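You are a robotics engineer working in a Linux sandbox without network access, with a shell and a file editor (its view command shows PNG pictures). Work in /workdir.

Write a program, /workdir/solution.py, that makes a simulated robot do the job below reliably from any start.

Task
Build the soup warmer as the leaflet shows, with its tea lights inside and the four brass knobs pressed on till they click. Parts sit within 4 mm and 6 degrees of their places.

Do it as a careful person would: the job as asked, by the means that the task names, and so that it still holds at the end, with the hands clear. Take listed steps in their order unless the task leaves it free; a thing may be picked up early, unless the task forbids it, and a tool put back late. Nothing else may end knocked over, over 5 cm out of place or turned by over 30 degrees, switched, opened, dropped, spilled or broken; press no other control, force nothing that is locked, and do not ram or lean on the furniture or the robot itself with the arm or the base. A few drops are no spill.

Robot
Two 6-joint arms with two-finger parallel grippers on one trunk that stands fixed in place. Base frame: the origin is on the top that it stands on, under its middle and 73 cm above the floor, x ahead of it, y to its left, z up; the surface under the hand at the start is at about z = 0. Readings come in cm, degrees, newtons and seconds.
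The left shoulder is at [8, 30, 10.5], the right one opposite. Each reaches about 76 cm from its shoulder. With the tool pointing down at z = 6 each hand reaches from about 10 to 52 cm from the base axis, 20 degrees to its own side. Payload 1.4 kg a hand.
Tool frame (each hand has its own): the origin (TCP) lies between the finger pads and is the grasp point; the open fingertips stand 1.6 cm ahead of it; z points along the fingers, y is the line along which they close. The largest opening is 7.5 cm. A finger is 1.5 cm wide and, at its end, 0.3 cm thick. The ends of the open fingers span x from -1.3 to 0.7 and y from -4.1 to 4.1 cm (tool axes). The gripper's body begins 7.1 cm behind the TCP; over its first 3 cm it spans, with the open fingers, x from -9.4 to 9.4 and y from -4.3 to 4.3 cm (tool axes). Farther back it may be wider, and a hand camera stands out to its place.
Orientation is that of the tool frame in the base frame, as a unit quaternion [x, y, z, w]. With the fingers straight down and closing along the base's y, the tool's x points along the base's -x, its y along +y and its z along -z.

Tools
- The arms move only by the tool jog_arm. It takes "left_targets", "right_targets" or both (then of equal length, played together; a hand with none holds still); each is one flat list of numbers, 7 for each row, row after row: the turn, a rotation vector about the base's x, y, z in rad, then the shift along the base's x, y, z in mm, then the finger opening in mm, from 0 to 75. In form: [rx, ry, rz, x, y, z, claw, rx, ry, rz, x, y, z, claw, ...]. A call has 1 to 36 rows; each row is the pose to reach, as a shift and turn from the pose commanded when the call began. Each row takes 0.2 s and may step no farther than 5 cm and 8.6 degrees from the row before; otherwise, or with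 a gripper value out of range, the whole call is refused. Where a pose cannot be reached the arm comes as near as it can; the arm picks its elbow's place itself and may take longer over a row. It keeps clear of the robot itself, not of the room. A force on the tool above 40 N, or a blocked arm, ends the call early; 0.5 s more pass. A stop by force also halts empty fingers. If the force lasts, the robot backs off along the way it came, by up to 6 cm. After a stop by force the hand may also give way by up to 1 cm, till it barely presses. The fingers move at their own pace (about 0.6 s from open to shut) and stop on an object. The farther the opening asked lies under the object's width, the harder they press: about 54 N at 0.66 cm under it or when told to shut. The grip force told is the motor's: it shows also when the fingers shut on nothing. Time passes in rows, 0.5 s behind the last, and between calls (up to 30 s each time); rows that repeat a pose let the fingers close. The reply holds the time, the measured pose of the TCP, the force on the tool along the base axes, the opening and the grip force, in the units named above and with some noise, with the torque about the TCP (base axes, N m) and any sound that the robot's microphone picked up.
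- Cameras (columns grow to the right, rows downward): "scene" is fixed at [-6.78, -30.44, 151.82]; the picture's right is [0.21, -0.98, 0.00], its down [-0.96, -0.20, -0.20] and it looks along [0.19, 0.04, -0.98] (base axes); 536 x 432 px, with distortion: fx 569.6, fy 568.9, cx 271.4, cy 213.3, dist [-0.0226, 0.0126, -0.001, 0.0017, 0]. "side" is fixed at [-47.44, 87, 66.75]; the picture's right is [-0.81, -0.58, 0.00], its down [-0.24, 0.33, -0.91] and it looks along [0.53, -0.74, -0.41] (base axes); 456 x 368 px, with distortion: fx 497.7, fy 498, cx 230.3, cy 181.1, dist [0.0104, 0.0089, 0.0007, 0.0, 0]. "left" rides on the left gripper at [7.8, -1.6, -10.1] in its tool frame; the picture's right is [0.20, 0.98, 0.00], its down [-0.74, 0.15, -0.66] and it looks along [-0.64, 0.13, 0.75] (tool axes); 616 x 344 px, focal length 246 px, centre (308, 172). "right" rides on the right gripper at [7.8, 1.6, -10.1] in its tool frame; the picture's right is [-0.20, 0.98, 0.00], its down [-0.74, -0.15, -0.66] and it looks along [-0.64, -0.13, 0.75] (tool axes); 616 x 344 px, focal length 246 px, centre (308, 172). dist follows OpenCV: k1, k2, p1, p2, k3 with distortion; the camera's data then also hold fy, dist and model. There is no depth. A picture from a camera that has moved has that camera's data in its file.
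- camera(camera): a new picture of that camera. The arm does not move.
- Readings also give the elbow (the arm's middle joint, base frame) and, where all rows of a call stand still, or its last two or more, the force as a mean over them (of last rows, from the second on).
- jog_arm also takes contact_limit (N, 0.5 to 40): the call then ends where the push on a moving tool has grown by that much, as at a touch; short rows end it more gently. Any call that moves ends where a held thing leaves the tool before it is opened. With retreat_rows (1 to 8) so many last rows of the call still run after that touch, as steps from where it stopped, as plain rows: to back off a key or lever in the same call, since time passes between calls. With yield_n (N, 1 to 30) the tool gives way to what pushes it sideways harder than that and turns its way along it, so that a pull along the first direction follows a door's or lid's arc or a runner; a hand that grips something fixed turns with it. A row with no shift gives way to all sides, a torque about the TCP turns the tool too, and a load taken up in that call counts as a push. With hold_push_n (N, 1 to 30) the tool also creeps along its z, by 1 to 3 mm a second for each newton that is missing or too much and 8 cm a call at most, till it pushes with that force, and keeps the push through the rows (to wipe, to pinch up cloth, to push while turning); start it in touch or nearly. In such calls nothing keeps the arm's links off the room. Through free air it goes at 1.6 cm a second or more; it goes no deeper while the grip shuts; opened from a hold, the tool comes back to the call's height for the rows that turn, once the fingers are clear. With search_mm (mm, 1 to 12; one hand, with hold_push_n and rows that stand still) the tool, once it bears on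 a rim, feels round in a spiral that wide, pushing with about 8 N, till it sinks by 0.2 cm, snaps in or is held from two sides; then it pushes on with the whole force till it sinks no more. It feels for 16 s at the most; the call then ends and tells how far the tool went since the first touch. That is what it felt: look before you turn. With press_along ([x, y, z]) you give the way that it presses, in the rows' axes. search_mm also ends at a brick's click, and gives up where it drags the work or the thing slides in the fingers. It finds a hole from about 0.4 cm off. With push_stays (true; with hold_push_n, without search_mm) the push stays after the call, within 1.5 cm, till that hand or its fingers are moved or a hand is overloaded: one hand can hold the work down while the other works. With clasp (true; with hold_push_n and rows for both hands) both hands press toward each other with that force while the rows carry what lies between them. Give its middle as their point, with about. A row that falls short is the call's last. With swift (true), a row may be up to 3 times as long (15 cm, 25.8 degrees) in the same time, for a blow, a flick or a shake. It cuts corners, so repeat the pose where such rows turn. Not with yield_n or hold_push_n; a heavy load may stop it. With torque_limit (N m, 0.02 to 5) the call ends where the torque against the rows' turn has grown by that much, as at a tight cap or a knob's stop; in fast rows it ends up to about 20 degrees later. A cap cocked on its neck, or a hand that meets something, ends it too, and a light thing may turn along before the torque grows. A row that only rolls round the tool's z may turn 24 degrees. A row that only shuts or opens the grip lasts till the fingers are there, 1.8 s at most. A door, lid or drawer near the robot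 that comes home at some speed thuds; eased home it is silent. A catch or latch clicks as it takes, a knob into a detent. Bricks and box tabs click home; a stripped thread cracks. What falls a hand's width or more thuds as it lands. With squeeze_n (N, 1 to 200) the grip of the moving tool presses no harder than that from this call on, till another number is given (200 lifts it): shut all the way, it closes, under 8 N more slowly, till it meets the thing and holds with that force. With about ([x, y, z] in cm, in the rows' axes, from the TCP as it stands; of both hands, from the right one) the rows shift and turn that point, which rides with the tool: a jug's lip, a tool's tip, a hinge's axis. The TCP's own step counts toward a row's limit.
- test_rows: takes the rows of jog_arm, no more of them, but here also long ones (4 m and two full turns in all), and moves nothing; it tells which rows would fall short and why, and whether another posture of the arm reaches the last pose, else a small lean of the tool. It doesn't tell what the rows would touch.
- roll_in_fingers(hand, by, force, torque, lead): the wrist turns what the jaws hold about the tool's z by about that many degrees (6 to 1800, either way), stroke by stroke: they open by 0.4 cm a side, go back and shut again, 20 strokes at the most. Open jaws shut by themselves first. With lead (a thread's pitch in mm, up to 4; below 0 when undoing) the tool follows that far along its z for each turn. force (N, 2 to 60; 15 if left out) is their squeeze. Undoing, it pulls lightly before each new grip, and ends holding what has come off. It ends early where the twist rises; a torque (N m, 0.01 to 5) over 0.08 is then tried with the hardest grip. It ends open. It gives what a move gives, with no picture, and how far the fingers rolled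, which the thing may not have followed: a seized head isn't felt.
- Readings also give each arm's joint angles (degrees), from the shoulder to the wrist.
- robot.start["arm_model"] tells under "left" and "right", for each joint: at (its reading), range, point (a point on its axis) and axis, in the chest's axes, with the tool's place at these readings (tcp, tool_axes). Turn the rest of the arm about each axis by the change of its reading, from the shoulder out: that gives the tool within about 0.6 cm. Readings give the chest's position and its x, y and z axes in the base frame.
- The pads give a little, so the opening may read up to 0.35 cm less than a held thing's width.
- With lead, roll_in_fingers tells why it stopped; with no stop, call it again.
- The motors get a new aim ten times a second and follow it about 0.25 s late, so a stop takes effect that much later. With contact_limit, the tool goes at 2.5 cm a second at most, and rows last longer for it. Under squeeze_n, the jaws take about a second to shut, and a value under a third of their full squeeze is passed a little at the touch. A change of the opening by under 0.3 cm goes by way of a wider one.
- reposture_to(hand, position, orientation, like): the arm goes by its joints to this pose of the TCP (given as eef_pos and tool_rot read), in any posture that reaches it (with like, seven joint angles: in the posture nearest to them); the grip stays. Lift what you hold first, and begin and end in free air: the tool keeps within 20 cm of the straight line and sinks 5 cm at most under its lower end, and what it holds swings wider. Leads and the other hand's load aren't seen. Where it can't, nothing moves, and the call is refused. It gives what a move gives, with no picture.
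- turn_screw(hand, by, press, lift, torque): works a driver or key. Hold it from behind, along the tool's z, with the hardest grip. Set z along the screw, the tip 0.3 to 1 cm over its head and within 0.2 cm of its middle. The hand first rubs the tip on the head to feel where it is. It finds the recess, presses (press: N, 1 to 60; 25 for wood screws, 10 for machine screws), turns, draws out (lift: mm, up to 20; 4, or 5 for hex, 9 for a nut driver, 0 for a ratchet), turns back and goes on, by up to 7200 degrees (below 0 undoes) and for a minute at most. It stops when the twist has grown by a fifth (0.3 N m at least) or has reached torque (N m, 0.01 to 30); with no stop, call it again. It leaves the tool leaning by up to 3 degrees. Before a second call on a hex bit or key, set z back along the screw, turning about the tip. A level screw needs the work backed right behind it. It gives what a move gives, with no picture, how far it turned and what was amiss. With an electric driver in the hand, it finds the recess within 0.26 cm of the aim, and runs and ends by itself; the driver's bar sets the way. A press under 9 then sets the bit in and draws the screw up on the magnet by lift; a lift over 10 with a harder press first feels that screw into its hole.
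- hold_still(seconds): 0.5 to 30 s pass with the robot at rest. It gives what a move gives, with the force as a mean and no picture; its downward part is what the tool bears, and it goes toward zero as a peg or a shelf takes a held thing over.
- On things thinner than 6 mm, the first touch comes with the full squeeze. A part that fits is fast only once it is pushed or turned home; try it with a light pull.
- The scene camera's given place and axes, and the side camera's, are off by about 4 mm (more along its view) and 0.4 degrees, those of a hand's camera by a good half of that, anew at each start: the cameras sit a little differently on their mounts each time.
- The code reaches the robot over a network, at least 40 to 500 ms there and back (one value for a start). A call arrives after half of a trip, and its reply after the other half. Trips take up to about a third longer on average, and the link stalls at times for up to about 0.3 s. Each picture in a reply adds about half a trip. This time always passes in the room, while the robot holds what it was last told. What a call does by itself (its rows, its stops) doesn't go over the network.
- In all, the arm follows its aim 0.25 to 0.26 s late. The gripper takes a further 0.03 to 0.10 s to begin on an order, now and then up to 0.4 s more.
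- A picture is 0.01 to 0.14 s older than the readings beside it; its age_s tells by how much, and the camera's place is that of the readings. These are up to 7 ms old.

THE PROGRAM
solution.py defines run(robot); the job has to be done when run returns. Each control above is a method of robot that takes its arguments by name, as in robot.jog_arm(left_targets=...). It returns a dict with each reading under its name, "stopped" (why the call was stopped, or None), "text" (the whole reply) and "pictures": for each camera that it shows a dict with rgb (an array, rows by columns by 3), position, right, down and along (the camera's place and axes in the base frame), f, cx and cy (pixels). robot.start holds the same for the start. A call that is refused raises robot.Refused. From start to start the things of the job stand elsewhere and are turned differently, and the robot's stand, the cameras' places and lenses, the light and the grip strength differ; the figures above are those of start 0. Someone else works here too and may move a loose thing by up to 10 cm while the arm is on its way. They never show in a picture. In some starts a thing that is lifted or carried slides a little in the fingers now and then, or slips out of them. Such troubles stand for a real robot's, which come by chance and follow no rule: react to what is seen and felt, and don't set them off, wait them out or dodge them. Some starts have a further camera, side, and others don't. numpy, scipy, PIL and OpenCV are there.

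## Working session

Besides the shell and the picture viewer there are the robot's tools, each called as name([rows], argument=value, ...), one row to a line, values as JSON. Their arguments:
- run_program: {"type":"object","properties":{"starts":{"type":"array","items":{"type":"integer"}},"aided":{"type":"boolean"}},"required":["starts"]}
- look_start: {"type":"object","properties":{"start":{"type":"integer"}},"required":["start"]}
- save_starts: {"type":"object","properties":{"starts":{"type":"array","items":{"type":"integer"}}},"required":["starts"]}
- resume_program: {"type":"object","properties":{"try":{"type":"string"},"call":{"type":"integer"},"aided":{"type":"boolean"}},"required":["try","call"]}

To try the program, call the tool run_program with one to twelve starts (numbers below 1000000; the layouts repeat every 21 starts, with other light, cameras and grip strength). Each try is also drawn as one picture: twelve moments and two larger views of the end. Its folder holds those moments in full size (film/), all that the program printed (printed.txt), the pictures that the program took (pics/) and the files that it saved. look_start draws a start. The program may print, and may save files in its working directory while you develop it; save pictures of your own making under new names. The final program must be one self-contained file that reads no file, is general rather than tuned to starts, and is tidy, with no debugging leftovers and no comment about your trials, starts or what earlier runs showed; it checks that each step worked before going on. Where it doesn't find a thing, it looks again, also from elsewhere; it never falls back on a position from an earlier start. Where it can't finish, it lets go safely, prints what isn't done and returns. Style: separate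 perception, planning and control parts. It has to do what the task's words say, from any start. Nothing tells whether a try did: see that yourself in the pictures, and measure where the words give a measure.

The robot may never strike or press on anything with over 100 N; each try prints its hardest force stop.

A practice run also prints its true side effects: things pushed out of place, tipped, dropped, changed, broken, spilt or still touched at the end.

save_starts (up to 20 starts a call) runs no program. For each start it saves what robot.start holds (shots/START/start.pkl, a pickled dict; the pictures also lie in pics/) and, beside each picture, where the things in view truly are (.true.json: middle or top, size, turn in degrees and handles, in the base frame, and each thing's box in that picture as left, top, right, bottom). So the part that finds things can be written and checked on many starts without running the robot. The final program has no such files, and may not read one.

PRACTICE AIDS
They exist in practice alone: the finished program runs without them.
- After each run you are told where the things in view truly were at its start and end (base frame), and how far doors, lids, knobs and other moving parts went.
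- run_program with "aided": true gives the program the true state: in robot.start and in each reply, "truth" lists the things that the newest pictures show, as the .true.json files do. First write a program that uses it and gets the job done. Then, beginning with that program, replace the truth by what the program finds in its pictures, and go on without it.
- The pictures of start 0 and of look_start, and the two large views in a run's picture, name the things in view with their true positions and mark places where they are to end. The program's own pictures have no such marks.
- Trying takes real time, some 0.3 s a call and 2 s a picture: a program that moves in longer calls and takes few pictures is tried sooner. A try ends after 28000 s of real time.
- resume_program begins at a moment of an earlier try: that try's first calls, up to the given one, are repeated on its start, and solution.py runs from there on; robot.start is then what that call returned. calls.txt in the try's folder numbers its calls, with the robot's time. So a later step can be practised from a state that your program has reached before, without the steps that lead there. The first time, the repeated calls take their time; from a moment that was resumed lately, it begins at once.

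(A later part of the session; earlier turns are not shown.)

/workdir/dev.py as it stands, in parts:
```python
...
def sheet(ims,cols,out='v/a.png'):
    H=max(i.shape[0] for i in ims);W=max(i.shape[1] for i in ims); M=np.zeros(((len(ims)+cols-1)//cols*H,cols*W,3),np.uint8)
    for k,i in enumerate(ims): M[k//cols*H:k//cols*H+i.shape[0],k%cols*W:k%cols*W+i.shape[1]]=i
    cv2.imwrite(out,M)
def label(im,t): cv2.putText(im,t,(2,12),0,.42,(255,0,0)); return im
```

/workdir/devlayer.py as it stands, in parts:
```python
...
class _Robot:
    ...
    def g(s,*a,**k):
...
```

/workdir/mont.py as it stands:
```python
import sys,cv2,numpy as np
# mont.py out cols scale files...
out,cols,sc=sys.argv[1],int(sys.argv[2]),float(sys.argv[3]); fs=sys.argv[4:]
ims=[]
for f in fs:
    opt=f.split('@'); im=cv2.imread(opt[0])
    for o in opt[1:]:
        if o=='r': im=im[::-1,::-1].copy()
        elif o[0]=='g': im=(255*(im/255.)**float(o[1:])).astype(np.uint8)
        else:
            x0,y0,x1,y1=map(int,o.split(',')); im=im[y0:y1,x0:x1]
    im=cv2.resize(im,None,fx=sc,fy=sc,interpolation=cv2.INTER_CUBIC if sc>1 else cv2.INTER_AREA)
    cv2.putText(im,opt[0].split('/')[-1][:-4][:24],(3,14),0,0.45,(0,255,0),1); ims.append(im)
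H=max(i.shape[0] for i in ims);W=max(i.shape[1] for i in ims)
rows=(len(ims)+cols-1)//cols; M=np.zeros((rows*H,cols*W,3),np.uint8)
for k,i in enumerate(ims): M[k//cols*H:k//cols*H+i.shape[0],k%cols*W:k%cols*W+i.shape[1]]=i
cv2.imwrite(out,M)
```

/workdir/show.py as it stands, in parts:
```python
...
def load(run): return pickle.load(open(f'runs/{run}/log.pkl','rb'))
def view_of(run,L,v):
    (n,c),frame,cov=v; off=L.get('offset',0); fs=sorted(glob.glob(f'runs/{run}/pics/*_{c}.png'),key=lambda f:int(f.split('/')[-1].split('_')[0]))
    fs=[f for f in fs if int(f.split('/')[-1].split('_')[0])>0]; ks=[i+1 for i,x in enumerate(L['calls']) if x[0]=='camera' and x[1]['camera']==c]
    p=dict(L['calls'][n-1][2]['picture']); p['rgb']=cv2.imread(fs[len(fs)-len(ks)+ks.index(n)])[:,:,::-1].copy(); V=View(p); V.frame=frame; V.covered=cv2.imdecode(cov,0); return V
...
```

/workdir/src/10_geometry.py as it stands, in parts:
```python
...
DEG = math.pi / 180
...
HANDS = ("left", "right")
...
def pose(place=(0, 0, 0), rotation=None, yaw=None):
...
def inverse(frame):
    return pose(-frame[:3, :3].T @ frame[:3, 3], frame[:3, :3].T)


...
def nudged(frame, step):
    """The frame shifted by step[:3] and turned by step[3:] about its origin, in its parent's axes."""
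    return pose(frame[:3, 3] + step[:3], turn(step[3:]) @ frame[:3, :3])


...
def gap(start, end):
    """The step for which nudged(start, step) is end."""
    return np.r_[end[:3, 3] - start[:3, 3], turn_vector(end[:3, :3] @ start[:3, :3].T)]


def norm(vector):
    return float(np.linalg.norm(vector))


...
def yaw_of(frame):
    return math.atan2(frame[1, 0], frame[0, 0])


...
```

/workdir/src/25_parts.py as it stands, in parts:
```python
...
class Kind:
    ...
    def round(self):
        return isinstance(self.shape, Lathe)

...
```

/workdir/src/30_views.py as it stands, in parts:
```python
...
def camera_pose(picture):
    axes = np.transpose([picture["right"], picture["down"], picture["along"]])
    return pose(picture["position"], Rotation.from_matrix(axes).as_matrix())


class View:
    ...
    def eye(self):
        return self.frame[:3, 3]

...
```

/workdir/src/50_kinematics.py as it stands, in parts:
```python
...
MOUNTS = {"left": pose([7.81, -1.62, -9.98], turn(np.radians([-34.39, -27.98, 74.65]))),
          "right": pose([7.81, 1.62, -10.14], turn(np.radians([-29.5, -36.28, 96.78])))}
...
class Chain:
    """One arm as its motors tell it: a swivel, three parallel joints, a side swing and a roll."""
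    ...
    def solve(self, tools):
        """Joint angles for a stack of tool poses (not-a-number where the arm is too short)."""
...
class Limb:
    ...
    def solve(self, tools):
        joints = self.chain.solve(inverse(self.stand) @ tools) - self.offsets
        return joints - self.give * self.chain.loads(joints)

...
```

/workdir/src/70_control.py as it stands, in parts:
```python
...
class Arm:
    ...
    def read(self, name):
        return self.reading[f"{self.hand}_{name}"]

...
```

View /workdir/v/a.png

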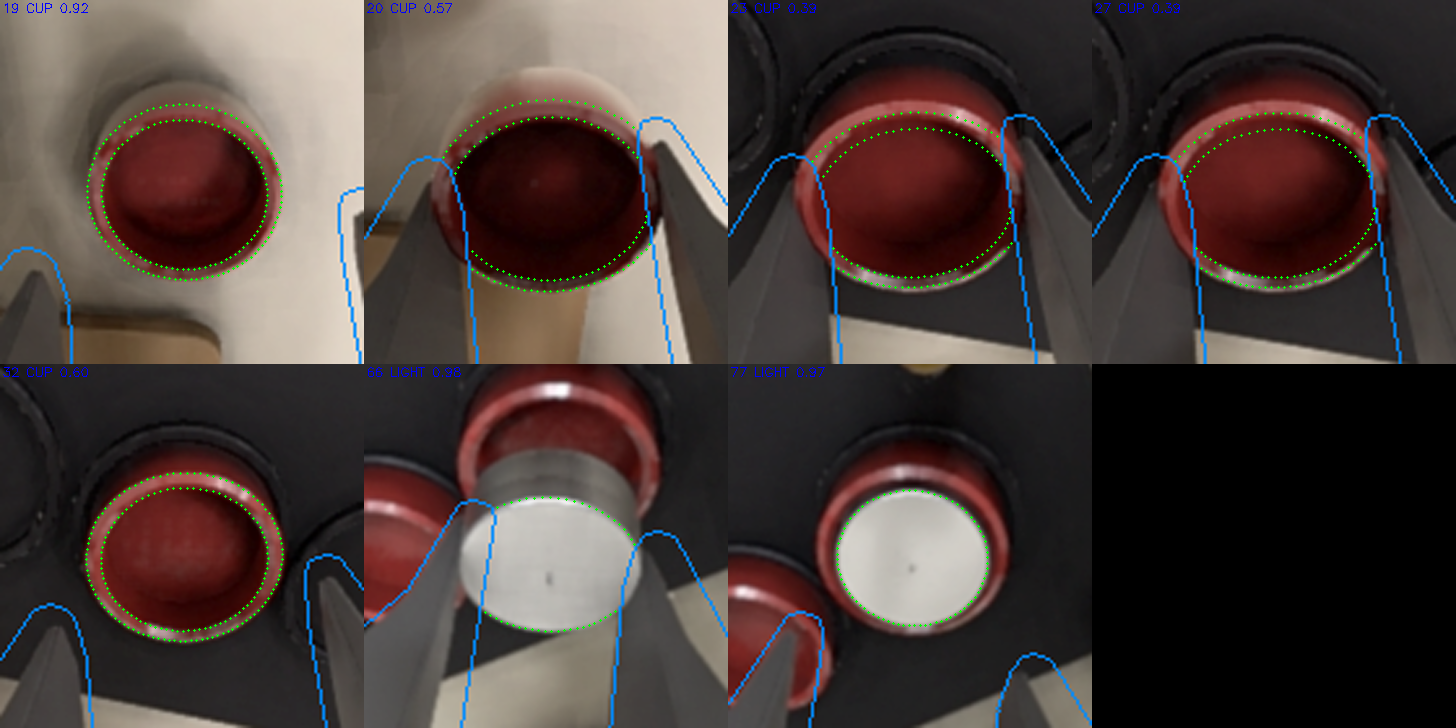

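```bash
cd /workdir && cat > /tmp/t.py <<'E'
exec(open('show.py').read())
run='010_start4'; L=load(run)
for i,(n,k,e) in enumerate(L['calls']):
    if 'hold_push_n' in k: print(i+1,[l for l in e['text'].split('\n') if not l.startswith(('left','chest','time','right_j','right_el','right j'))],e['stopped'],[x for x in e if not x.startswith(('left','right','chest'))]); print('   next',L['calls'][i+2][2]['right_force'],L['calls'][i+2][2]['right_eef_pos'],'prev',L['calls'][i-1][2]['right_eef_pos'],L['calls'][i-1][2]['right_force'])
E
python3 /tmp/t.py; tail -32 runs/010_start4/trace.txt | grep -v "BASE sup" | head -12| cut -c1-200; python3 mont.py v/a.png 2 1 $(ls runs/010_start4/pics/*_left.png | awk -F/ '{n=$4+0} n==205||n==206||n==231||n==232||n==264||n==265||n==285||n==286'); ls runs/010_start4/pics/*png | sed -n 50,58p
```

```text
543 ['right_eef_pos: [27.54, -18.94, 10.97]', 'right_tool_rot: [-0.121, 0.988, 0.024, 0.092]', 'right_force: [-0.8, -1.3, 1.2]', 'right_mean force: [1.06, 0.73, 10.04]', 'right_ft_torque: [-0.03, 0.08, 0.07]', 'right_grip_width: 2.07', 'right_finger_force: 60.3', 'the right tool went since the first touch: [-0.09, 0.04, 0.05]', 'stopped in row 10 (right hand): it sank and bears again, or is held from two sides; the commanded pose is now the measured one'] stopped in row 10 (right hand): it sank and bears again, or is held from two sides; the commanded pose is now the measured one ['stopped', 'text', 'time_s', 'the right tool went since the first touch', 'stopped in row 10 (right hand)', 'truth']
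[665 1154s]    f199 KNOB sup 0.73 n52 d0.9 at [27.47  0.42 10.99] T1 moved [-0.1  0.2 -0.1  0.9  0.1  0. ]
[665 1154s]    . over [ 0.6 -0.7 -0.3 -0.  -0.8 -0. ]
[670 1158s]    f201 KNOB sup 0.72 n52 d0.9 at [27.5   0.46 10.6 ] T1 moved [-0.1  0.3 -0.3  1.4  0.4 -0. ]
[670 1158s]    . over [ 1.  -1.  -1.2  0.5 -1.3 -0. ]
[676 1165s]    f203 KNOB sup 0.75 n52 d0.9 at [27.44  0.43  9.8 ] T1 moved [-0.   0.  -0.2  0.4 -0.1  0. ]
[676 1165s]    . in [ 0.7 -0.4  5.8 -0.3 -0.6  0.1]
[677 1168s]    | {'hold_push_n': 25, 'search_mm': 3, 'press_along': [0, 0, -1]} ['the right tool went since the first touch: [-0.06, -0.12, -0.1]', 'stopped in row 10 (right hand): it sank and bears a
[678 1168s]    f205 KNOB sup 0.63 n49 d0.9 at [27.64  0.28  9.46] T4 moved [-0.1 -0.3 -0.2  0.9  1.9  0.1]
[678 1168s]    . down [-0.7 -2.3  2.4 -3.3 -2.9  0.6]
[679 1170s]    | {} ['heard: snap']  [-0.6, 0.9, 0.2] 2.99 0.0
[681 1172s]    f208 KNOB sup 0.62 n97 d1.4 at [27.59  0.39  9.38] T3 moved [ 1.9  0.3  1.6  2.4 -1.7 -0. ]
[681 1172s]    . left [ 0.3 -1.9  1.6 -1.7 -2.4 -0. ]
runs/010_start4/pics/193_left.png
runs/010_start4/pics/196_left.png
runs/010_start4/pics/198_left.png
runs/010_start4/pics/201_left.png
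runs/010_start4/pics/210_left.png
runs/010_start4/pics/213_left.png
runs/010_start4/pics/219_left.png
runs/010_start4/pics/224_left.png
runs/010_start4/pics/230_left.pngTraceback (most recent call last):
  File "/tmp/t.py", line 4, in <module>
    if 'hold_push_n' in k: print(i+1,[l for l in e['text'].split('\n') if not l.startswith(('left','chest','time','right_j','right_el','right j'))],e['stopped'],[x for x in e if not x.startswith(('left','right','chest'))]); print('   next',L['calls'][i+2][2]['right_force'],L['calls'][i+2][2]['right_eef_pos'],'prev',L['calls'][i-1][2]['right_eef_pos'],L['calls'][i-1][2]['right_force'])
                                                                                                                                                                                                                                                                                                                             ~~~~~~~~~~~~~~~~~~^^^^^^^^^^^^^^^^^
KeyError: 'right_eef_pos'
```

View /workdir/v/a.png

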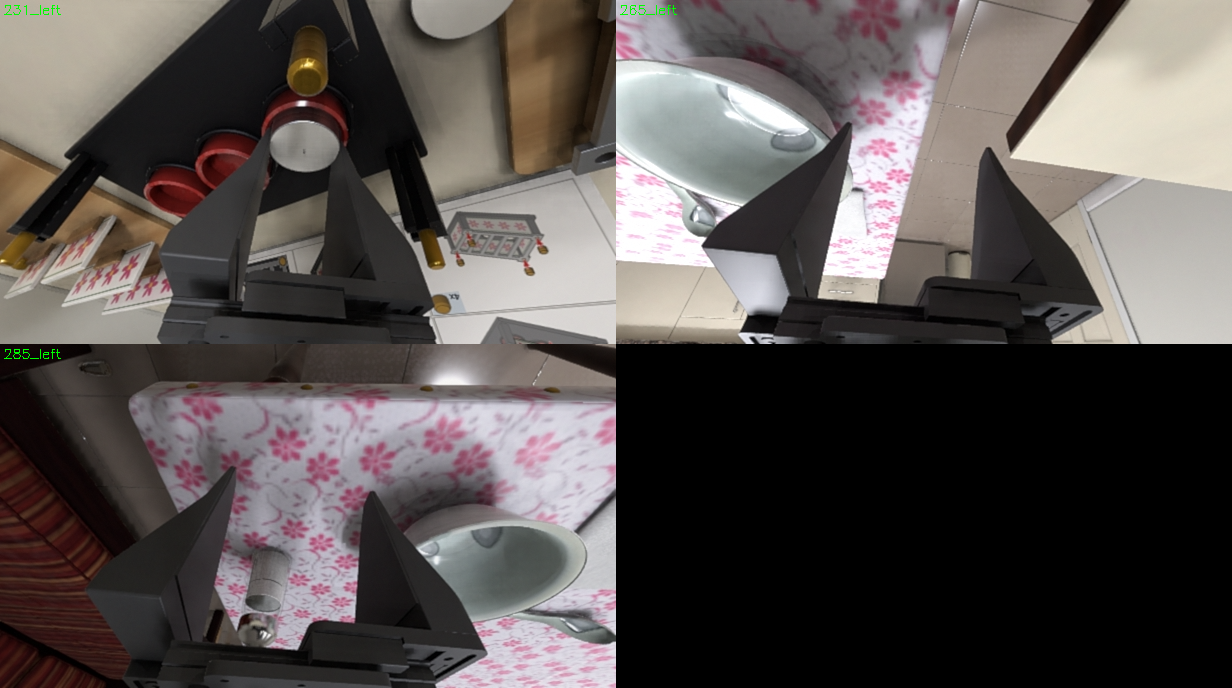

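```bash
cd /workdir && cat > /tmp/t.py <<'E'
exec(open('show.py').read())
run='010_start4'; L=load(run); ims=[]
for n in (205,231,264,295):
    c=L['calls'][n-1][1]['camera']; v=view_of(run,L,((n,c),np.eye(4),cv2.imencode('.png',np.zeros((344,616),np.uint8))[1])); ims.append(label(v.colours[:,:,::-1].clip(0,255).astype(np.uint8).copy(),str(n)))
sheet(ims,2)
E
python3 /tmp/t.py
```

```text
(no output)
```

View /workdir/v/a.png

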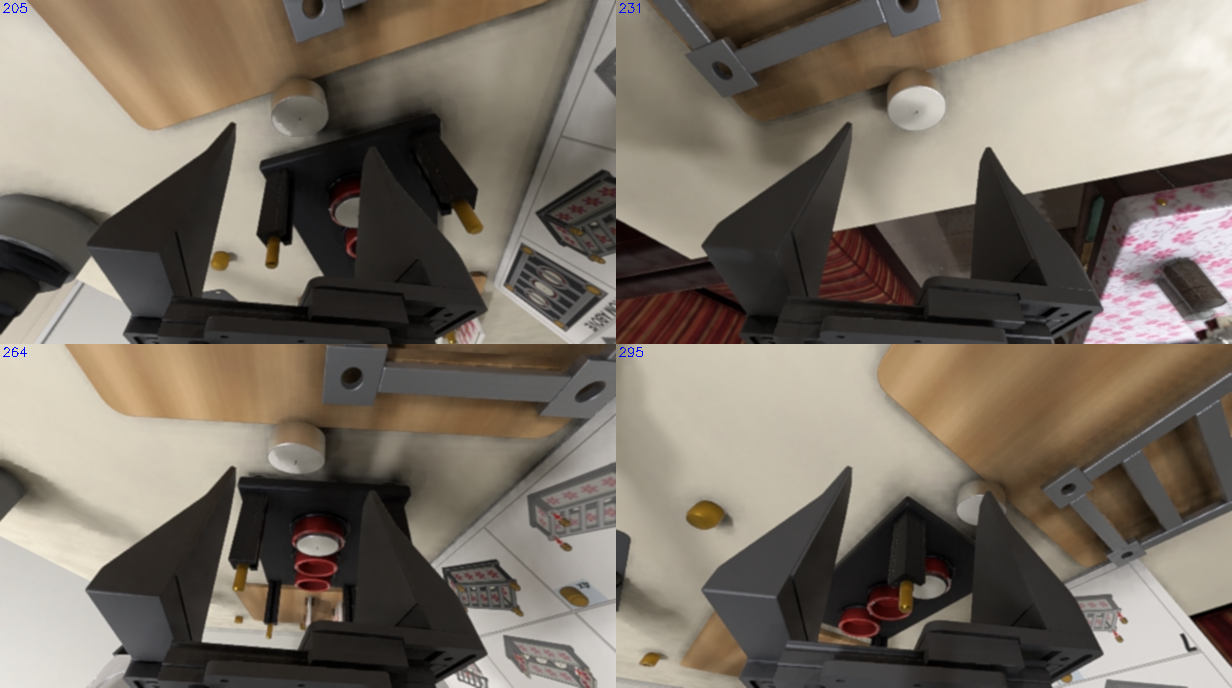

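```bash
cd /workdir && cat > /tmp/t.py <<'E'
exec(open('show.py').read())
run='010_start4'; L=load(run); st=L['start']; ch={h:Chain(st['arm_model'][h],np.array(st['chest position'])) for h in HANDS}
def told(e,h): return pose(e[h+'_eef_pos'],Rotation.from_quat(e[h+'_tool_rot']).as_matrix())
prev=st
for i,(n,k,e) in enumerate(L['calls']):
    if n!='jog_arm': continue
    h='left' if 'left_targets' in k else 'right'; r=np.reshape(k[h+'_targets'],(-1,7))[-1]; s=np.r_[r[3:6]/10,r[:3]]
    if 328<=i+1<=346 or 485<=i+1<=503:
        A,B=told(prev,h),told(e,h); q0,qc,q1=ch[h].solve(np.array([A,nudged(A,s),B])); g=gap(nudged(A,s),B)
        print(i+1,'cmd',(s[:3]*10).round(1),'err',(g[:3]*10).round(1),(g[3:]/DEG).round(1),'dq cmd',((qc-q0)/DEG).round(2),'got',((q1-q0)/DEG).round(2),e[h+'_force'])
    prev=e
E
python3 /tmp/t.py | sed 's/  */ /g'; python3 show.py 010_start4 88 104 118 147 164 166 r=110 s=2 c=3
```

```text
329 cmd [ 0.8 2.3 -14.2] err [0.6 0.5 1.4] [ 0.1 -0.4 0.3] dq cmd [ 0.02 0. 3.18 -3.51 -0.24 0.43] got [ 0.12 -0.18 3.07 -3.58 -0.08 0.21] [3.1, 2.5, 1.6]
330 cmd [-0.6 -0.5 -1.4] err [ 1. -0.9 -0.6] [-0. -0. -0.2] dq cmd [-0.1 0.18 0.11 0.07 -0.16 0.23] got [-0.36 0.19 0.25 -0.1 -0.14 0.13] [2.3, 2.2, 0.9]
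331 cmd [-1. 0.9 0.6] err [-0.1 0.1 -0.6] [ 0.2 -0. 0.1] dq cmd [ 0.26 -0. -0.14 0.17 -0.02 0.1 ] got [ 0.25 -0.14 0.13 -0.11 -0.1 0.01] [4.2, 2.5, 1.5]
332 cmd [ 0.1 -0.1 0.6] err [-0.3 -0.1 -0.6] [-0. -0. 0.1] dq cmd [ 0.01 0.14 -0.27 0.28 0.08 0.09] got [ 0.06 0.05 -0.03 0.1 0.12 0.06] [0.6, 1.0, -1.8]
334 cmd [-0.7 0.7 -2.4] err [-0.2 0. 0.4] [-0.1 0. -0.3] dq cmd [ 0.11 -0.04 0.56 -0.52 -0.17 -0.05] got [ 0.14 0.08 0.36 -0.33 -0.1 0.31] [1.4, 0.2, -1.3]
335 cmd [ 0.2 -0. -0.4] err [-0.4 0. -0.3] [-0.1 0. -0. ] dq cmd [-0.03 -0.12 0.2 -0.18 -0.07 -0.36] got [ 0.06 -0.07 0.24 -0.16 -0.01 -0.27] [0.2, 0.1, 0.0]
336 cmd [ 0.4 -0. 0.3] err [-0.3 -0.5 -0.3] [-0.1 0.2 -0. ] dq cmd [-0.09 -0.05 -0.04 -0.02 -0.06 -0.09] got [-0.15 0.04 -0.05 0.12 -0.13 -0.14] [0.3, -0.2, -1.5]
337 cmd [0.3 0.5 0.3] err [-0.3 -0.3 -0.3] [-0.1 0. -0. ] dq cmd [ 0.06 -0.09 0.01 -0.14 0.07 0.05] got [ 0.09 -0.07 0.08 -0.12 0.13 0.09] [1.2, 0.2, -0.8]
339 cmd [ 0.3 0.4 -0.6] err [0.1 0.6 0.7] [ 0.3 0.1 -0.2] dq cmd [-0.03 -0. 0.13 -0.24 -0.08 -0.03] got [-0.13 0.01 -0.09 -0.17 -0.34 0.05] [-0.2, 0.4, -1.1]
340 cmd [-0.1 -0.6 -0.7] err [-0.9 0.1 -0.6] [0.1 0.1 0.2] dq cmd [ 0.1 -0.02 0.21 -0.07 0.26 -0.08] got [ 0.17 -0.16 0.49 -0.2 0.11 -0.16] [2.7, 2.3, 0.2]
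341 cmd [ 0.9 -0.1 0.6] err [-0.7 -0.4 -0.6] [-0.1 0.1 0.2] dq cmd [-0.07 0.14 -0.27 0.13 0.15 0.08] got [-0.03 0.06 -0.05 0.1 0.11 -0.04] [-1.1, -0.3, -1.8]
342 cmd [0.7 0.4 0.6] err [0.2 0.9 0.4] [ 0.1 -0.1 0.1] dq cmd [-0.04 0.08 -0.23 0.03 0.04 0.12] got [ 0.04 0.14 -0.39 0.01 0.02 0.13] [0.2, -2.2, -1.9]
343 cmd [-0.2 -0.7 -9.4] err [-0.3 -0.6 1.3] [ 0. 0. -0.] dq cmd [-0.05 -0.04 2.19 -2.03 0.03 0.02] got [-0.11 -0.19 2.04 -1.74 -0.01 -0.03] [0.3, 0.6, -0.8]
345 cmd [ 0.9 1.2 -56.4] err [-0.4 -0.1 1.8] [ 0.1 -0.1 -0.1] dq cmd [ 0.02 1.68 11.12 -12.85 -0.02 0.06] got [ 0.07 1.36 11.04 -12.63 0.02 0.23] [0.0, 0.2, 1.3]
486 cmd [ -0.4 0.8 -14.7] err [ 0.2 0.5 -3.9] [ 0.4 0. -0. ] dq cmd [-0.25 -0.82 4.68 -3.38 -0.66 0.27] got [-0.24 -0.62 5.22 -3.75 -0.47 0.24] [4.5, -9.3, 0.4]
487 cmd [-0.2 -0.5 3.9] err [ 0. -0.1 -0.4] [ 0.2 -0.2 0.2] dq cmd [-0.02 -0.2 -0.54 0.37 -0.19 0.03] got [ 0.08 -0.08 -0.63 0.46 0.11 0.25] [2.6, -6.7, 0.6]
488 cmd [-0. 0.1 0.4] err [-0.3 -0. -1.1] [-0.2 0.3 -0. ] dq cmd [-0.1 -0.12 0.09 -0.09 -0.29 -0.22] got [-0.19 -0.23 0.48 -0.38 -0.64 -0.25] [4.3, -10.3, 1.6]
489 cmd [0.3 0. 1.1] err [-0.5 -0.9 -0.2] [-0.1 0.1 -0.1] dq cmd [ 0.09 0.11 -0.39 0.29 0.34 0.03] got [ 0.12 0.19 -0.51 0.27 0.13 -0.02] [0.0, 1.5, -2.9]
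491 cmd [ 2. 1.5 -3.2] err [-0.6 -1. 3.3] [-0.3 -0.1 -0. ] dq cmd [-0.19 0.06 0.64 -0.49 0.3 0.02] got [-0.09 0.07 -0.11 0.02 0.25 0.11] [1.0, -0.5, -2.3]
492 cmd [ 0.6 1. -3.3] err [-0.2 -0.3 1.8] [-0.2 -0.1 0.1] dq cmd [-0.1 -0.01 0.76 -0.51 0.05 -0.08] got [-0.07 -0.09 0.5 -0.31 0.06 0.06] [1.2, -0.6, -1.3]
493 cmd [ 0.2 0.3 -1.8] err [ 0.2 -0.1 0.5] [ 0.1 -0.2 -0.1] dq cmd [-0.03 0.08 0.26 -0.2 -0.01 -0.15] got [ 0.03 0.12 0.11 -0.14 0.2 -0.21] [-0.1, -0.3, -1.0]
494 cmd [-0.2 0.1 -0.5] err [ 0.3 2.1 -2. ] [0.5 0.3 0.2] dq cmd [-0.06 -0.04 0.14 -0.06 -0.2 0.07] got [-0.21 0.15 0.23 0.24 -0.15 0.06] [-6.2, 10.1, -7.0]
496 cmd [ 0.2 -1.9 0.9] err [-0. -0.2 -1.5] [ 0.1 -0.1 -0. ] dq cmd [ 0.07 -0.2 0.19 -0.53 -0.04 0.13] got [ 0.13 -0.22 0.58 -0.89 0.07 0.13] [0.6, -3.2, -1.6]
497 cmd [0. 0.2 1.5] err [ 0.2 0.6 -1.9] [ 0.1 0. -0. ] dq cmd [-0.06 0.02 -0.39 0.36 -0.11 0. ] got [-0.11 -0.15 0.33 -0.16 -0.12 -0.09] [2.2, -4.4, -0.1]
498 cmd [-0.2 -0.6 1.9] err [-0.4 -0.2 0.1] [ 0.1 -0.1 -0.1] dq cmd [ 0.05 0.16 -0.72 0.52 0. 0.09] got [ 0.15 0.17 -0.74 0.54 0.11 0.01] [1.0, -2.6, -2.0]
499 cmd [ 0.4 0.2 -0.1] err [0.4 0.3 2.9] [-0.1 0. 0. ] dq cmd [-0.1 -0.01 0.01 -0.02 -0.11 0.08] got [-0.18 0.11 -0.85 0.68 -0.17 0.07] [-1.6, 2.5, -3.6]
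500 cmd [ -0.5 -0.3 -11.9] err [ 0.3 -0.8 7.7] [-0.5 -0.2 0.1] dq cmd [ 0.09 -0.61 3.77 -3.11 0.06 0.03] got [ 0.07 -0.72 2.26 -2.02 -0.03 0.09] [0.1, -2.7, 1.8]
502 cmd [ -0.9 0.9 -18.7] err [ 0.9 0.3 -0.4] [-0.3 -0.2 -0.2] dq cmd [ 0.07 -0.32 4.76 -3.83 0.1 0.02] got [-0.03 -0.82 5.75 -4.82 0.08 -0.37] [-1.9, 2.0, 0.8]
```

View /workdir/v/a.png

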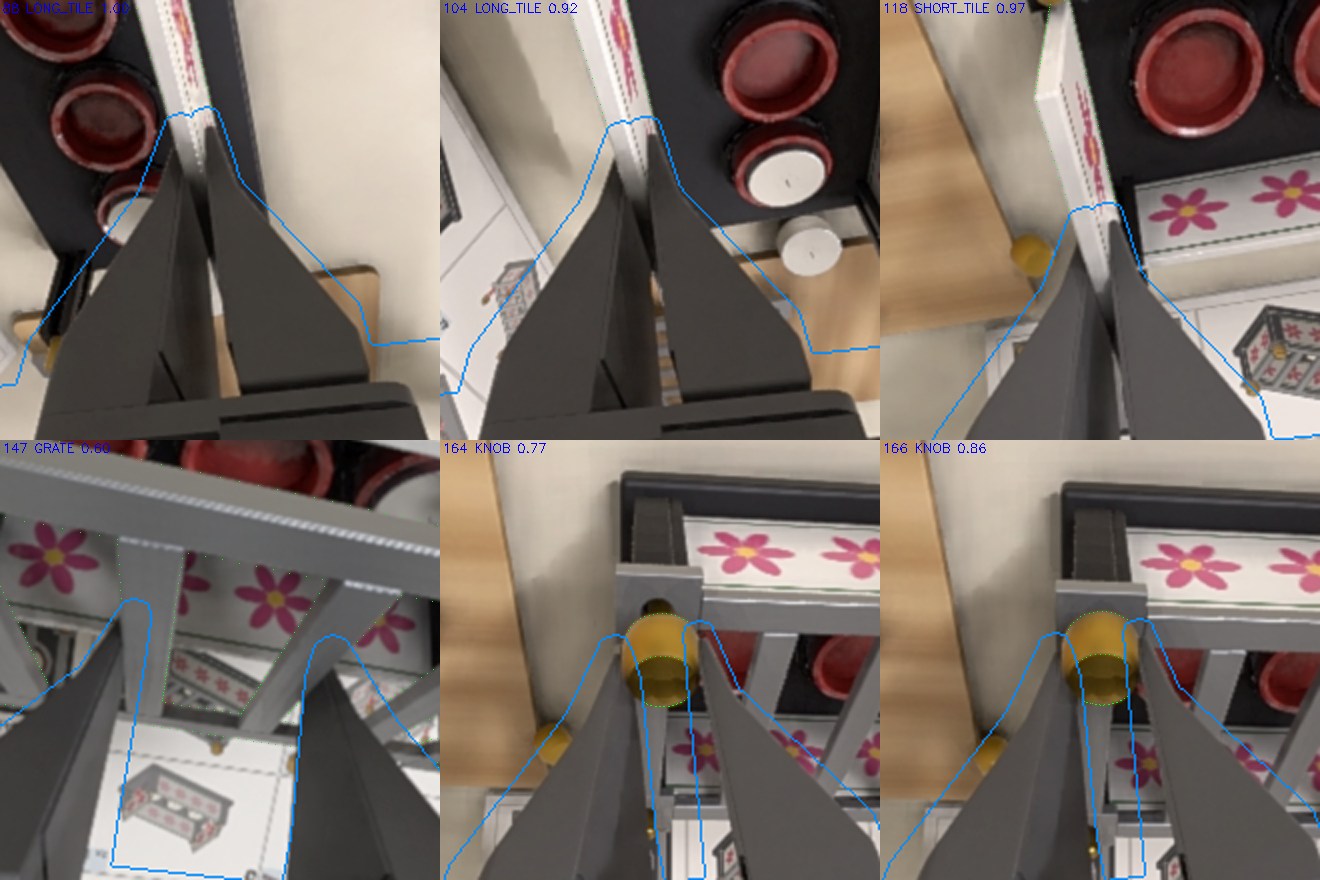

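```bash
cd /workdir && cat > /tmp/t.py <<'E'
exec(open('show.py').read())
for run in ('010_start4','010_start8'):
    L=load(run); st=L['start']; ch={h:Chain(st['arm_model'][h],np.array(st['chest position'])) for h in HANDS}
    def told(e,h): return pose(e[h+'_eef_pos'],Rotation.from_quat(e[h+'_tool_rot']).as_matrix())
    prev=st; D=[]; I=[]; S=[]; Z=[]
    for i,(n,k,e) in enumerate(L['calls']):
        if n=='camera':
            h=k['camera']
            if h in HANDS: D.append(gap(told(prev,h),camera_pose(e['picture'])@inverse(MOUNTS[h])))
            continue
        h='left' if 'left_targets' in k else 'right'; o=HANDS[h=='left']; r=np.reshape(k[h+'_targets'],(-1,7))[-1]; s=np.r_[r[3:6]/10,r[:3]]
        I.append(gap(told(prev,o),told(e,o))); g=gap(told(prev,h),told(e,h))
        if 0<norm(s[:3])<.2: S.append(np.r_[s[:3],g[:3]])
        if norm(s)==0: Z.append(g[:3])
        prev=e
    D,I,S=map(np.array,(D,I,S)); print('cam-jog mean',D.mean(0)[:3]*10,'sd',D.std(0)[:3]*10,'idle sd',np.median(abs(I),0)[:3]*15)
    print(' small',len(S),'gain',[(S[:,i]@S[:,3+i]/(S[:,i]@S[:,i])).round(2) for i in range(3)],'err sd',(S[:,3:]-S[:,:3]).std(0)*10,'cmd sd',S[:,:3].std(0)*10); print(' zero',(np.array(Z)*10).round(1).tolist()[:14])
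E
python3 /tmp/t.py
```

```text
cam-jog mean [ 0.05 -0.56 -0.01] sd [0.66 0.52 0.23] idle sd [0. 0. 0.]
 small 115 gain [np.float64(1.01), np.float64(0.91), np.float64(0.64)] err sd [0.51 0.64 0.98] cmd sd [0.52 0.55 0.88]
 zero [[0.5, 1.2, 1.3], [0.6, 0.6, 0.0], [-0.8, 0.5, -1.7], [-0.5, -1.0, 0.5], [-0.1, -0.4, 0.0], [0.8, 0.5, -1.5], [0.0, 0.1, -1.0], [-0.2, -0.4, 0.3], [-0.2, 0.1, -0.2], [0.7, 0.6, 0.1], [-0.9, 0.0, -0.1], [-0.1, -0.1, -0.4], [0.1, 0.4, -0.2], [-0.4, 0.0, -0.9]]
cam-jog mean [-0.4   0.54 -0.08] sd [0.37 0.55 0.32] idle sd [0. 0. 0.]
 small 31 gain [np.float64(0.81), np.float64(0.72), np.float64(0.92)] err sd [0.58 0.73 0.95] cmd sd [0.72 0.62 0.84]
 zero [[0.0, -0.2, -0.1], [0.3, -0.4, 0.0], [0.4, 0.4, -0.1], [-0.2, 0.2, -0.1], [0.4, -1.0, -1.3], [-0.1, 0.2, -0.1], [0.9, 0.0, 0.7], [-0.3, -0.5, 0.4]]
```

```bash
cd /workdir && cat > /tmp/t.py <<'E'
exec(open('show.py').read())
for run in ('010_start4','010_start8','010_start2'):
    L=load(run); st=L['start']
    def told(e,h): return pose(e[h+'_eef_pos'],Rotation.from_quat(e[h+'_tool_rot']).as_matrix())
    prev=st; D={h:[] for h in HANDS}; P=[]; last=None
    for i,(n,k,e) in enumerate(L['calls']):
        if n=='camera':
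            h=k['camera']
            if h in HANDS: D[h].append(gap(MOUNTS[h],inverse(told(prev,h))@camera_pose(e['picture'])))
            continue
        h='left' if 'left_targets' in k else 'right'; r=np.reshape(k[h+'_targets'],(-1,7))[-1]; s=np.r_[r[3:6]/10,r[:3]]
        g=gap(told(prev,h),told(e,h))-s
        if 0<norm(s[:3])<.3:
            if last is not None: P.append(np.r_[last[:3],g[:3]])
            last=g
        else: last=None
        prev=e
    for h in HANDS: d=np.array(D[h])*np.r_[10,10,10,[1/DEG]*3]; print(h,d.mean(0),d.std(0))
    P=np.array(P); print('lag1',len(P),[np.corrcoef(P[:,i],P[:,3+i])[0,1].round(2) for i in range(3)])
print(L['calls'][10][2].get('picture'))
for s in (0,1,2,3,23):
    st=pickle.load(open(f'shots/{s}/start.pkl','rb')); print([ (gap(MOUNTS[h],inverse(told(st,h))@camera_pose(st['pictures'][h]))*np.r_[10,10,10,[1/DEG]*3]).round(1) for h in HANDS])
E
python3 /tmp/t.py
```

```text
left [ 0.29 -0.39 -0.12  0.03  0.05  0.07] [0.72 0.64 0.28 0.07 0.06 0.09]
right [-0.18 -0.14  0.1  -0.03  0.02  0.03] [0.58 0.44 0.23 0.07 0.07 0.08]
lag1 114 [np.float64(-0.16), np.float64(-0.0), np.float64(0.34)]
left [ 0.2   0.22 -0.16 -0.    0.04 -0.08] [0.87 0.59 0.35 0.08 0.1  0.07]
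right [ 0.18  0.17  0.01 -0.02  0.07 -0.1 ] [0.28 0.29 0.25 0.08 0.09 0.05]
lag1 36 [np.float64(-0.02), np.float64(0.15), np.float64(0.22)]
left [ 0.39 -0.67 -0.03 -0.01  0.03 -0.04] [0.55 0.59 0.3  0.06 0.06 0.06]
right [-0.64 -0.15  0.12 -0.05  0.02 -0.05] [0.46 0.43 0.38 0.04 0.09 0.03]
lag1 8 [np.float64(-0.43), np.float64(0.11), np.float64(0.11)]
None
[array([ 1.1, -0.5,  0.1, -0.2,  0.1, -0. ]), array([-0.5, -0.4, -0.3, -0.1,  0.1,  0. ])]
[array([ 0.7, -0.6, -0.3, -0. , -0. , -0.1]), array([-0.3, -0.3, -0.1, -0. ,  0. , -0.1])]
[array([ 0.6, -1.1, -0.1, -0. , -0. , -0.1]), array([-0.2,  0. , -0. ,  0. , -0. , -0.1])]
[array([-0.1,  0.9, -0.1,  0. ,  0.1,  0. ]), array([ 1. ,  0.2,  0.2, -0.1,  0. ,  0. ])]
[array([ 0.2, -1.1, -0.3,  0. ,  0. ,  0. ]), array([-0.4,  0.2,  0.1,  0.1,  0. ,  0. ])]
```

```bash
cd /workdir && cat > /tmp/t.py <<'E'
exec(open('show.py').read())
R=[]
for run in ('010_start4','010_start8'):
    L=load(run); st=L['start']
    def told(e,h): return pose(e[h+'_eef_pos'],Rotation.from_quat(e[h+'_tool_rot']).as_matrix())
    B={f['n']:f for f in L['fits'] if f['shape']=='BASE' and f['F'][1]>.6}; prev=st; last=None; cmd=np.zeros(3)
    for i,(n,k,e) in enumerate(L['calls']):
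        if n=='camera':
            h=k['camera']
            if i+1 in B and h in HANDS:
                f=B[i+1]; base=f['F'][0]; Rz=pose(yaw=round(yaw_of(base)/DEG)*DEG)
                vis=(Rz@inverse(base)@f['views'][0][1]@inverse(MOUNTS[h]))[:3,3]
                cur=(h,vis,(camera_pose(e['picture'])@inverse(MOUNTS[h]))[:3,3],told(prev,h)[:3,3],cmd.copy())
                if last and last[0]==h and 0<norm(cur[4]-last[4])<1.2: R.append([(cur[j]-last[j])*10 for j in (1,2,3,4)])
                last=cur
            continue
        h='left' if 'left_targets' in k else 'right'; cmd+=np.array(k[h+'_targets'][-4:-1])/10; prev=e
R=np.array(R); print(len(R))
for a,b,n in ((1,0,'cam-vis'),(2,0,'eef-vis'),(3,0,'cmd-vis'),(1,2,'cam-eef'),(3,2,'cmd-eef'),(3,1,'cmd-cam')): print(n,np.median(abs(R[:,a]-R[:,b]),0)*1.5)
print([e['picture'] for n,k,e in L['calls'] if n=='camera'][5])
E
python3 /tmp/t.py
```

```text
38
cam-vis [0.44 0.6  0.34]
eef-vis [0.58 0.66 0.48]
cmd-vis [1.36 1.2  4.36]
cam-eef [0.24 0.37 0.33]
cmd-eef [0.92 0.9  4.  ]
cmd-cam [0.88 1.1  3.84]
{'position': array([13.32,  0.25, 16.99]), 'right': array([ 0.2 ,  0.97, -0.13]), 'down': array([0.1 , 0.11, 0.99]), 'along': array([ 0.97, -0.21, -0.08]), 'f': 246.1, 'cx': 308.0, 'cy': 172.0, 'age_s': 0.039, 'id': (17, 'left')}
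```

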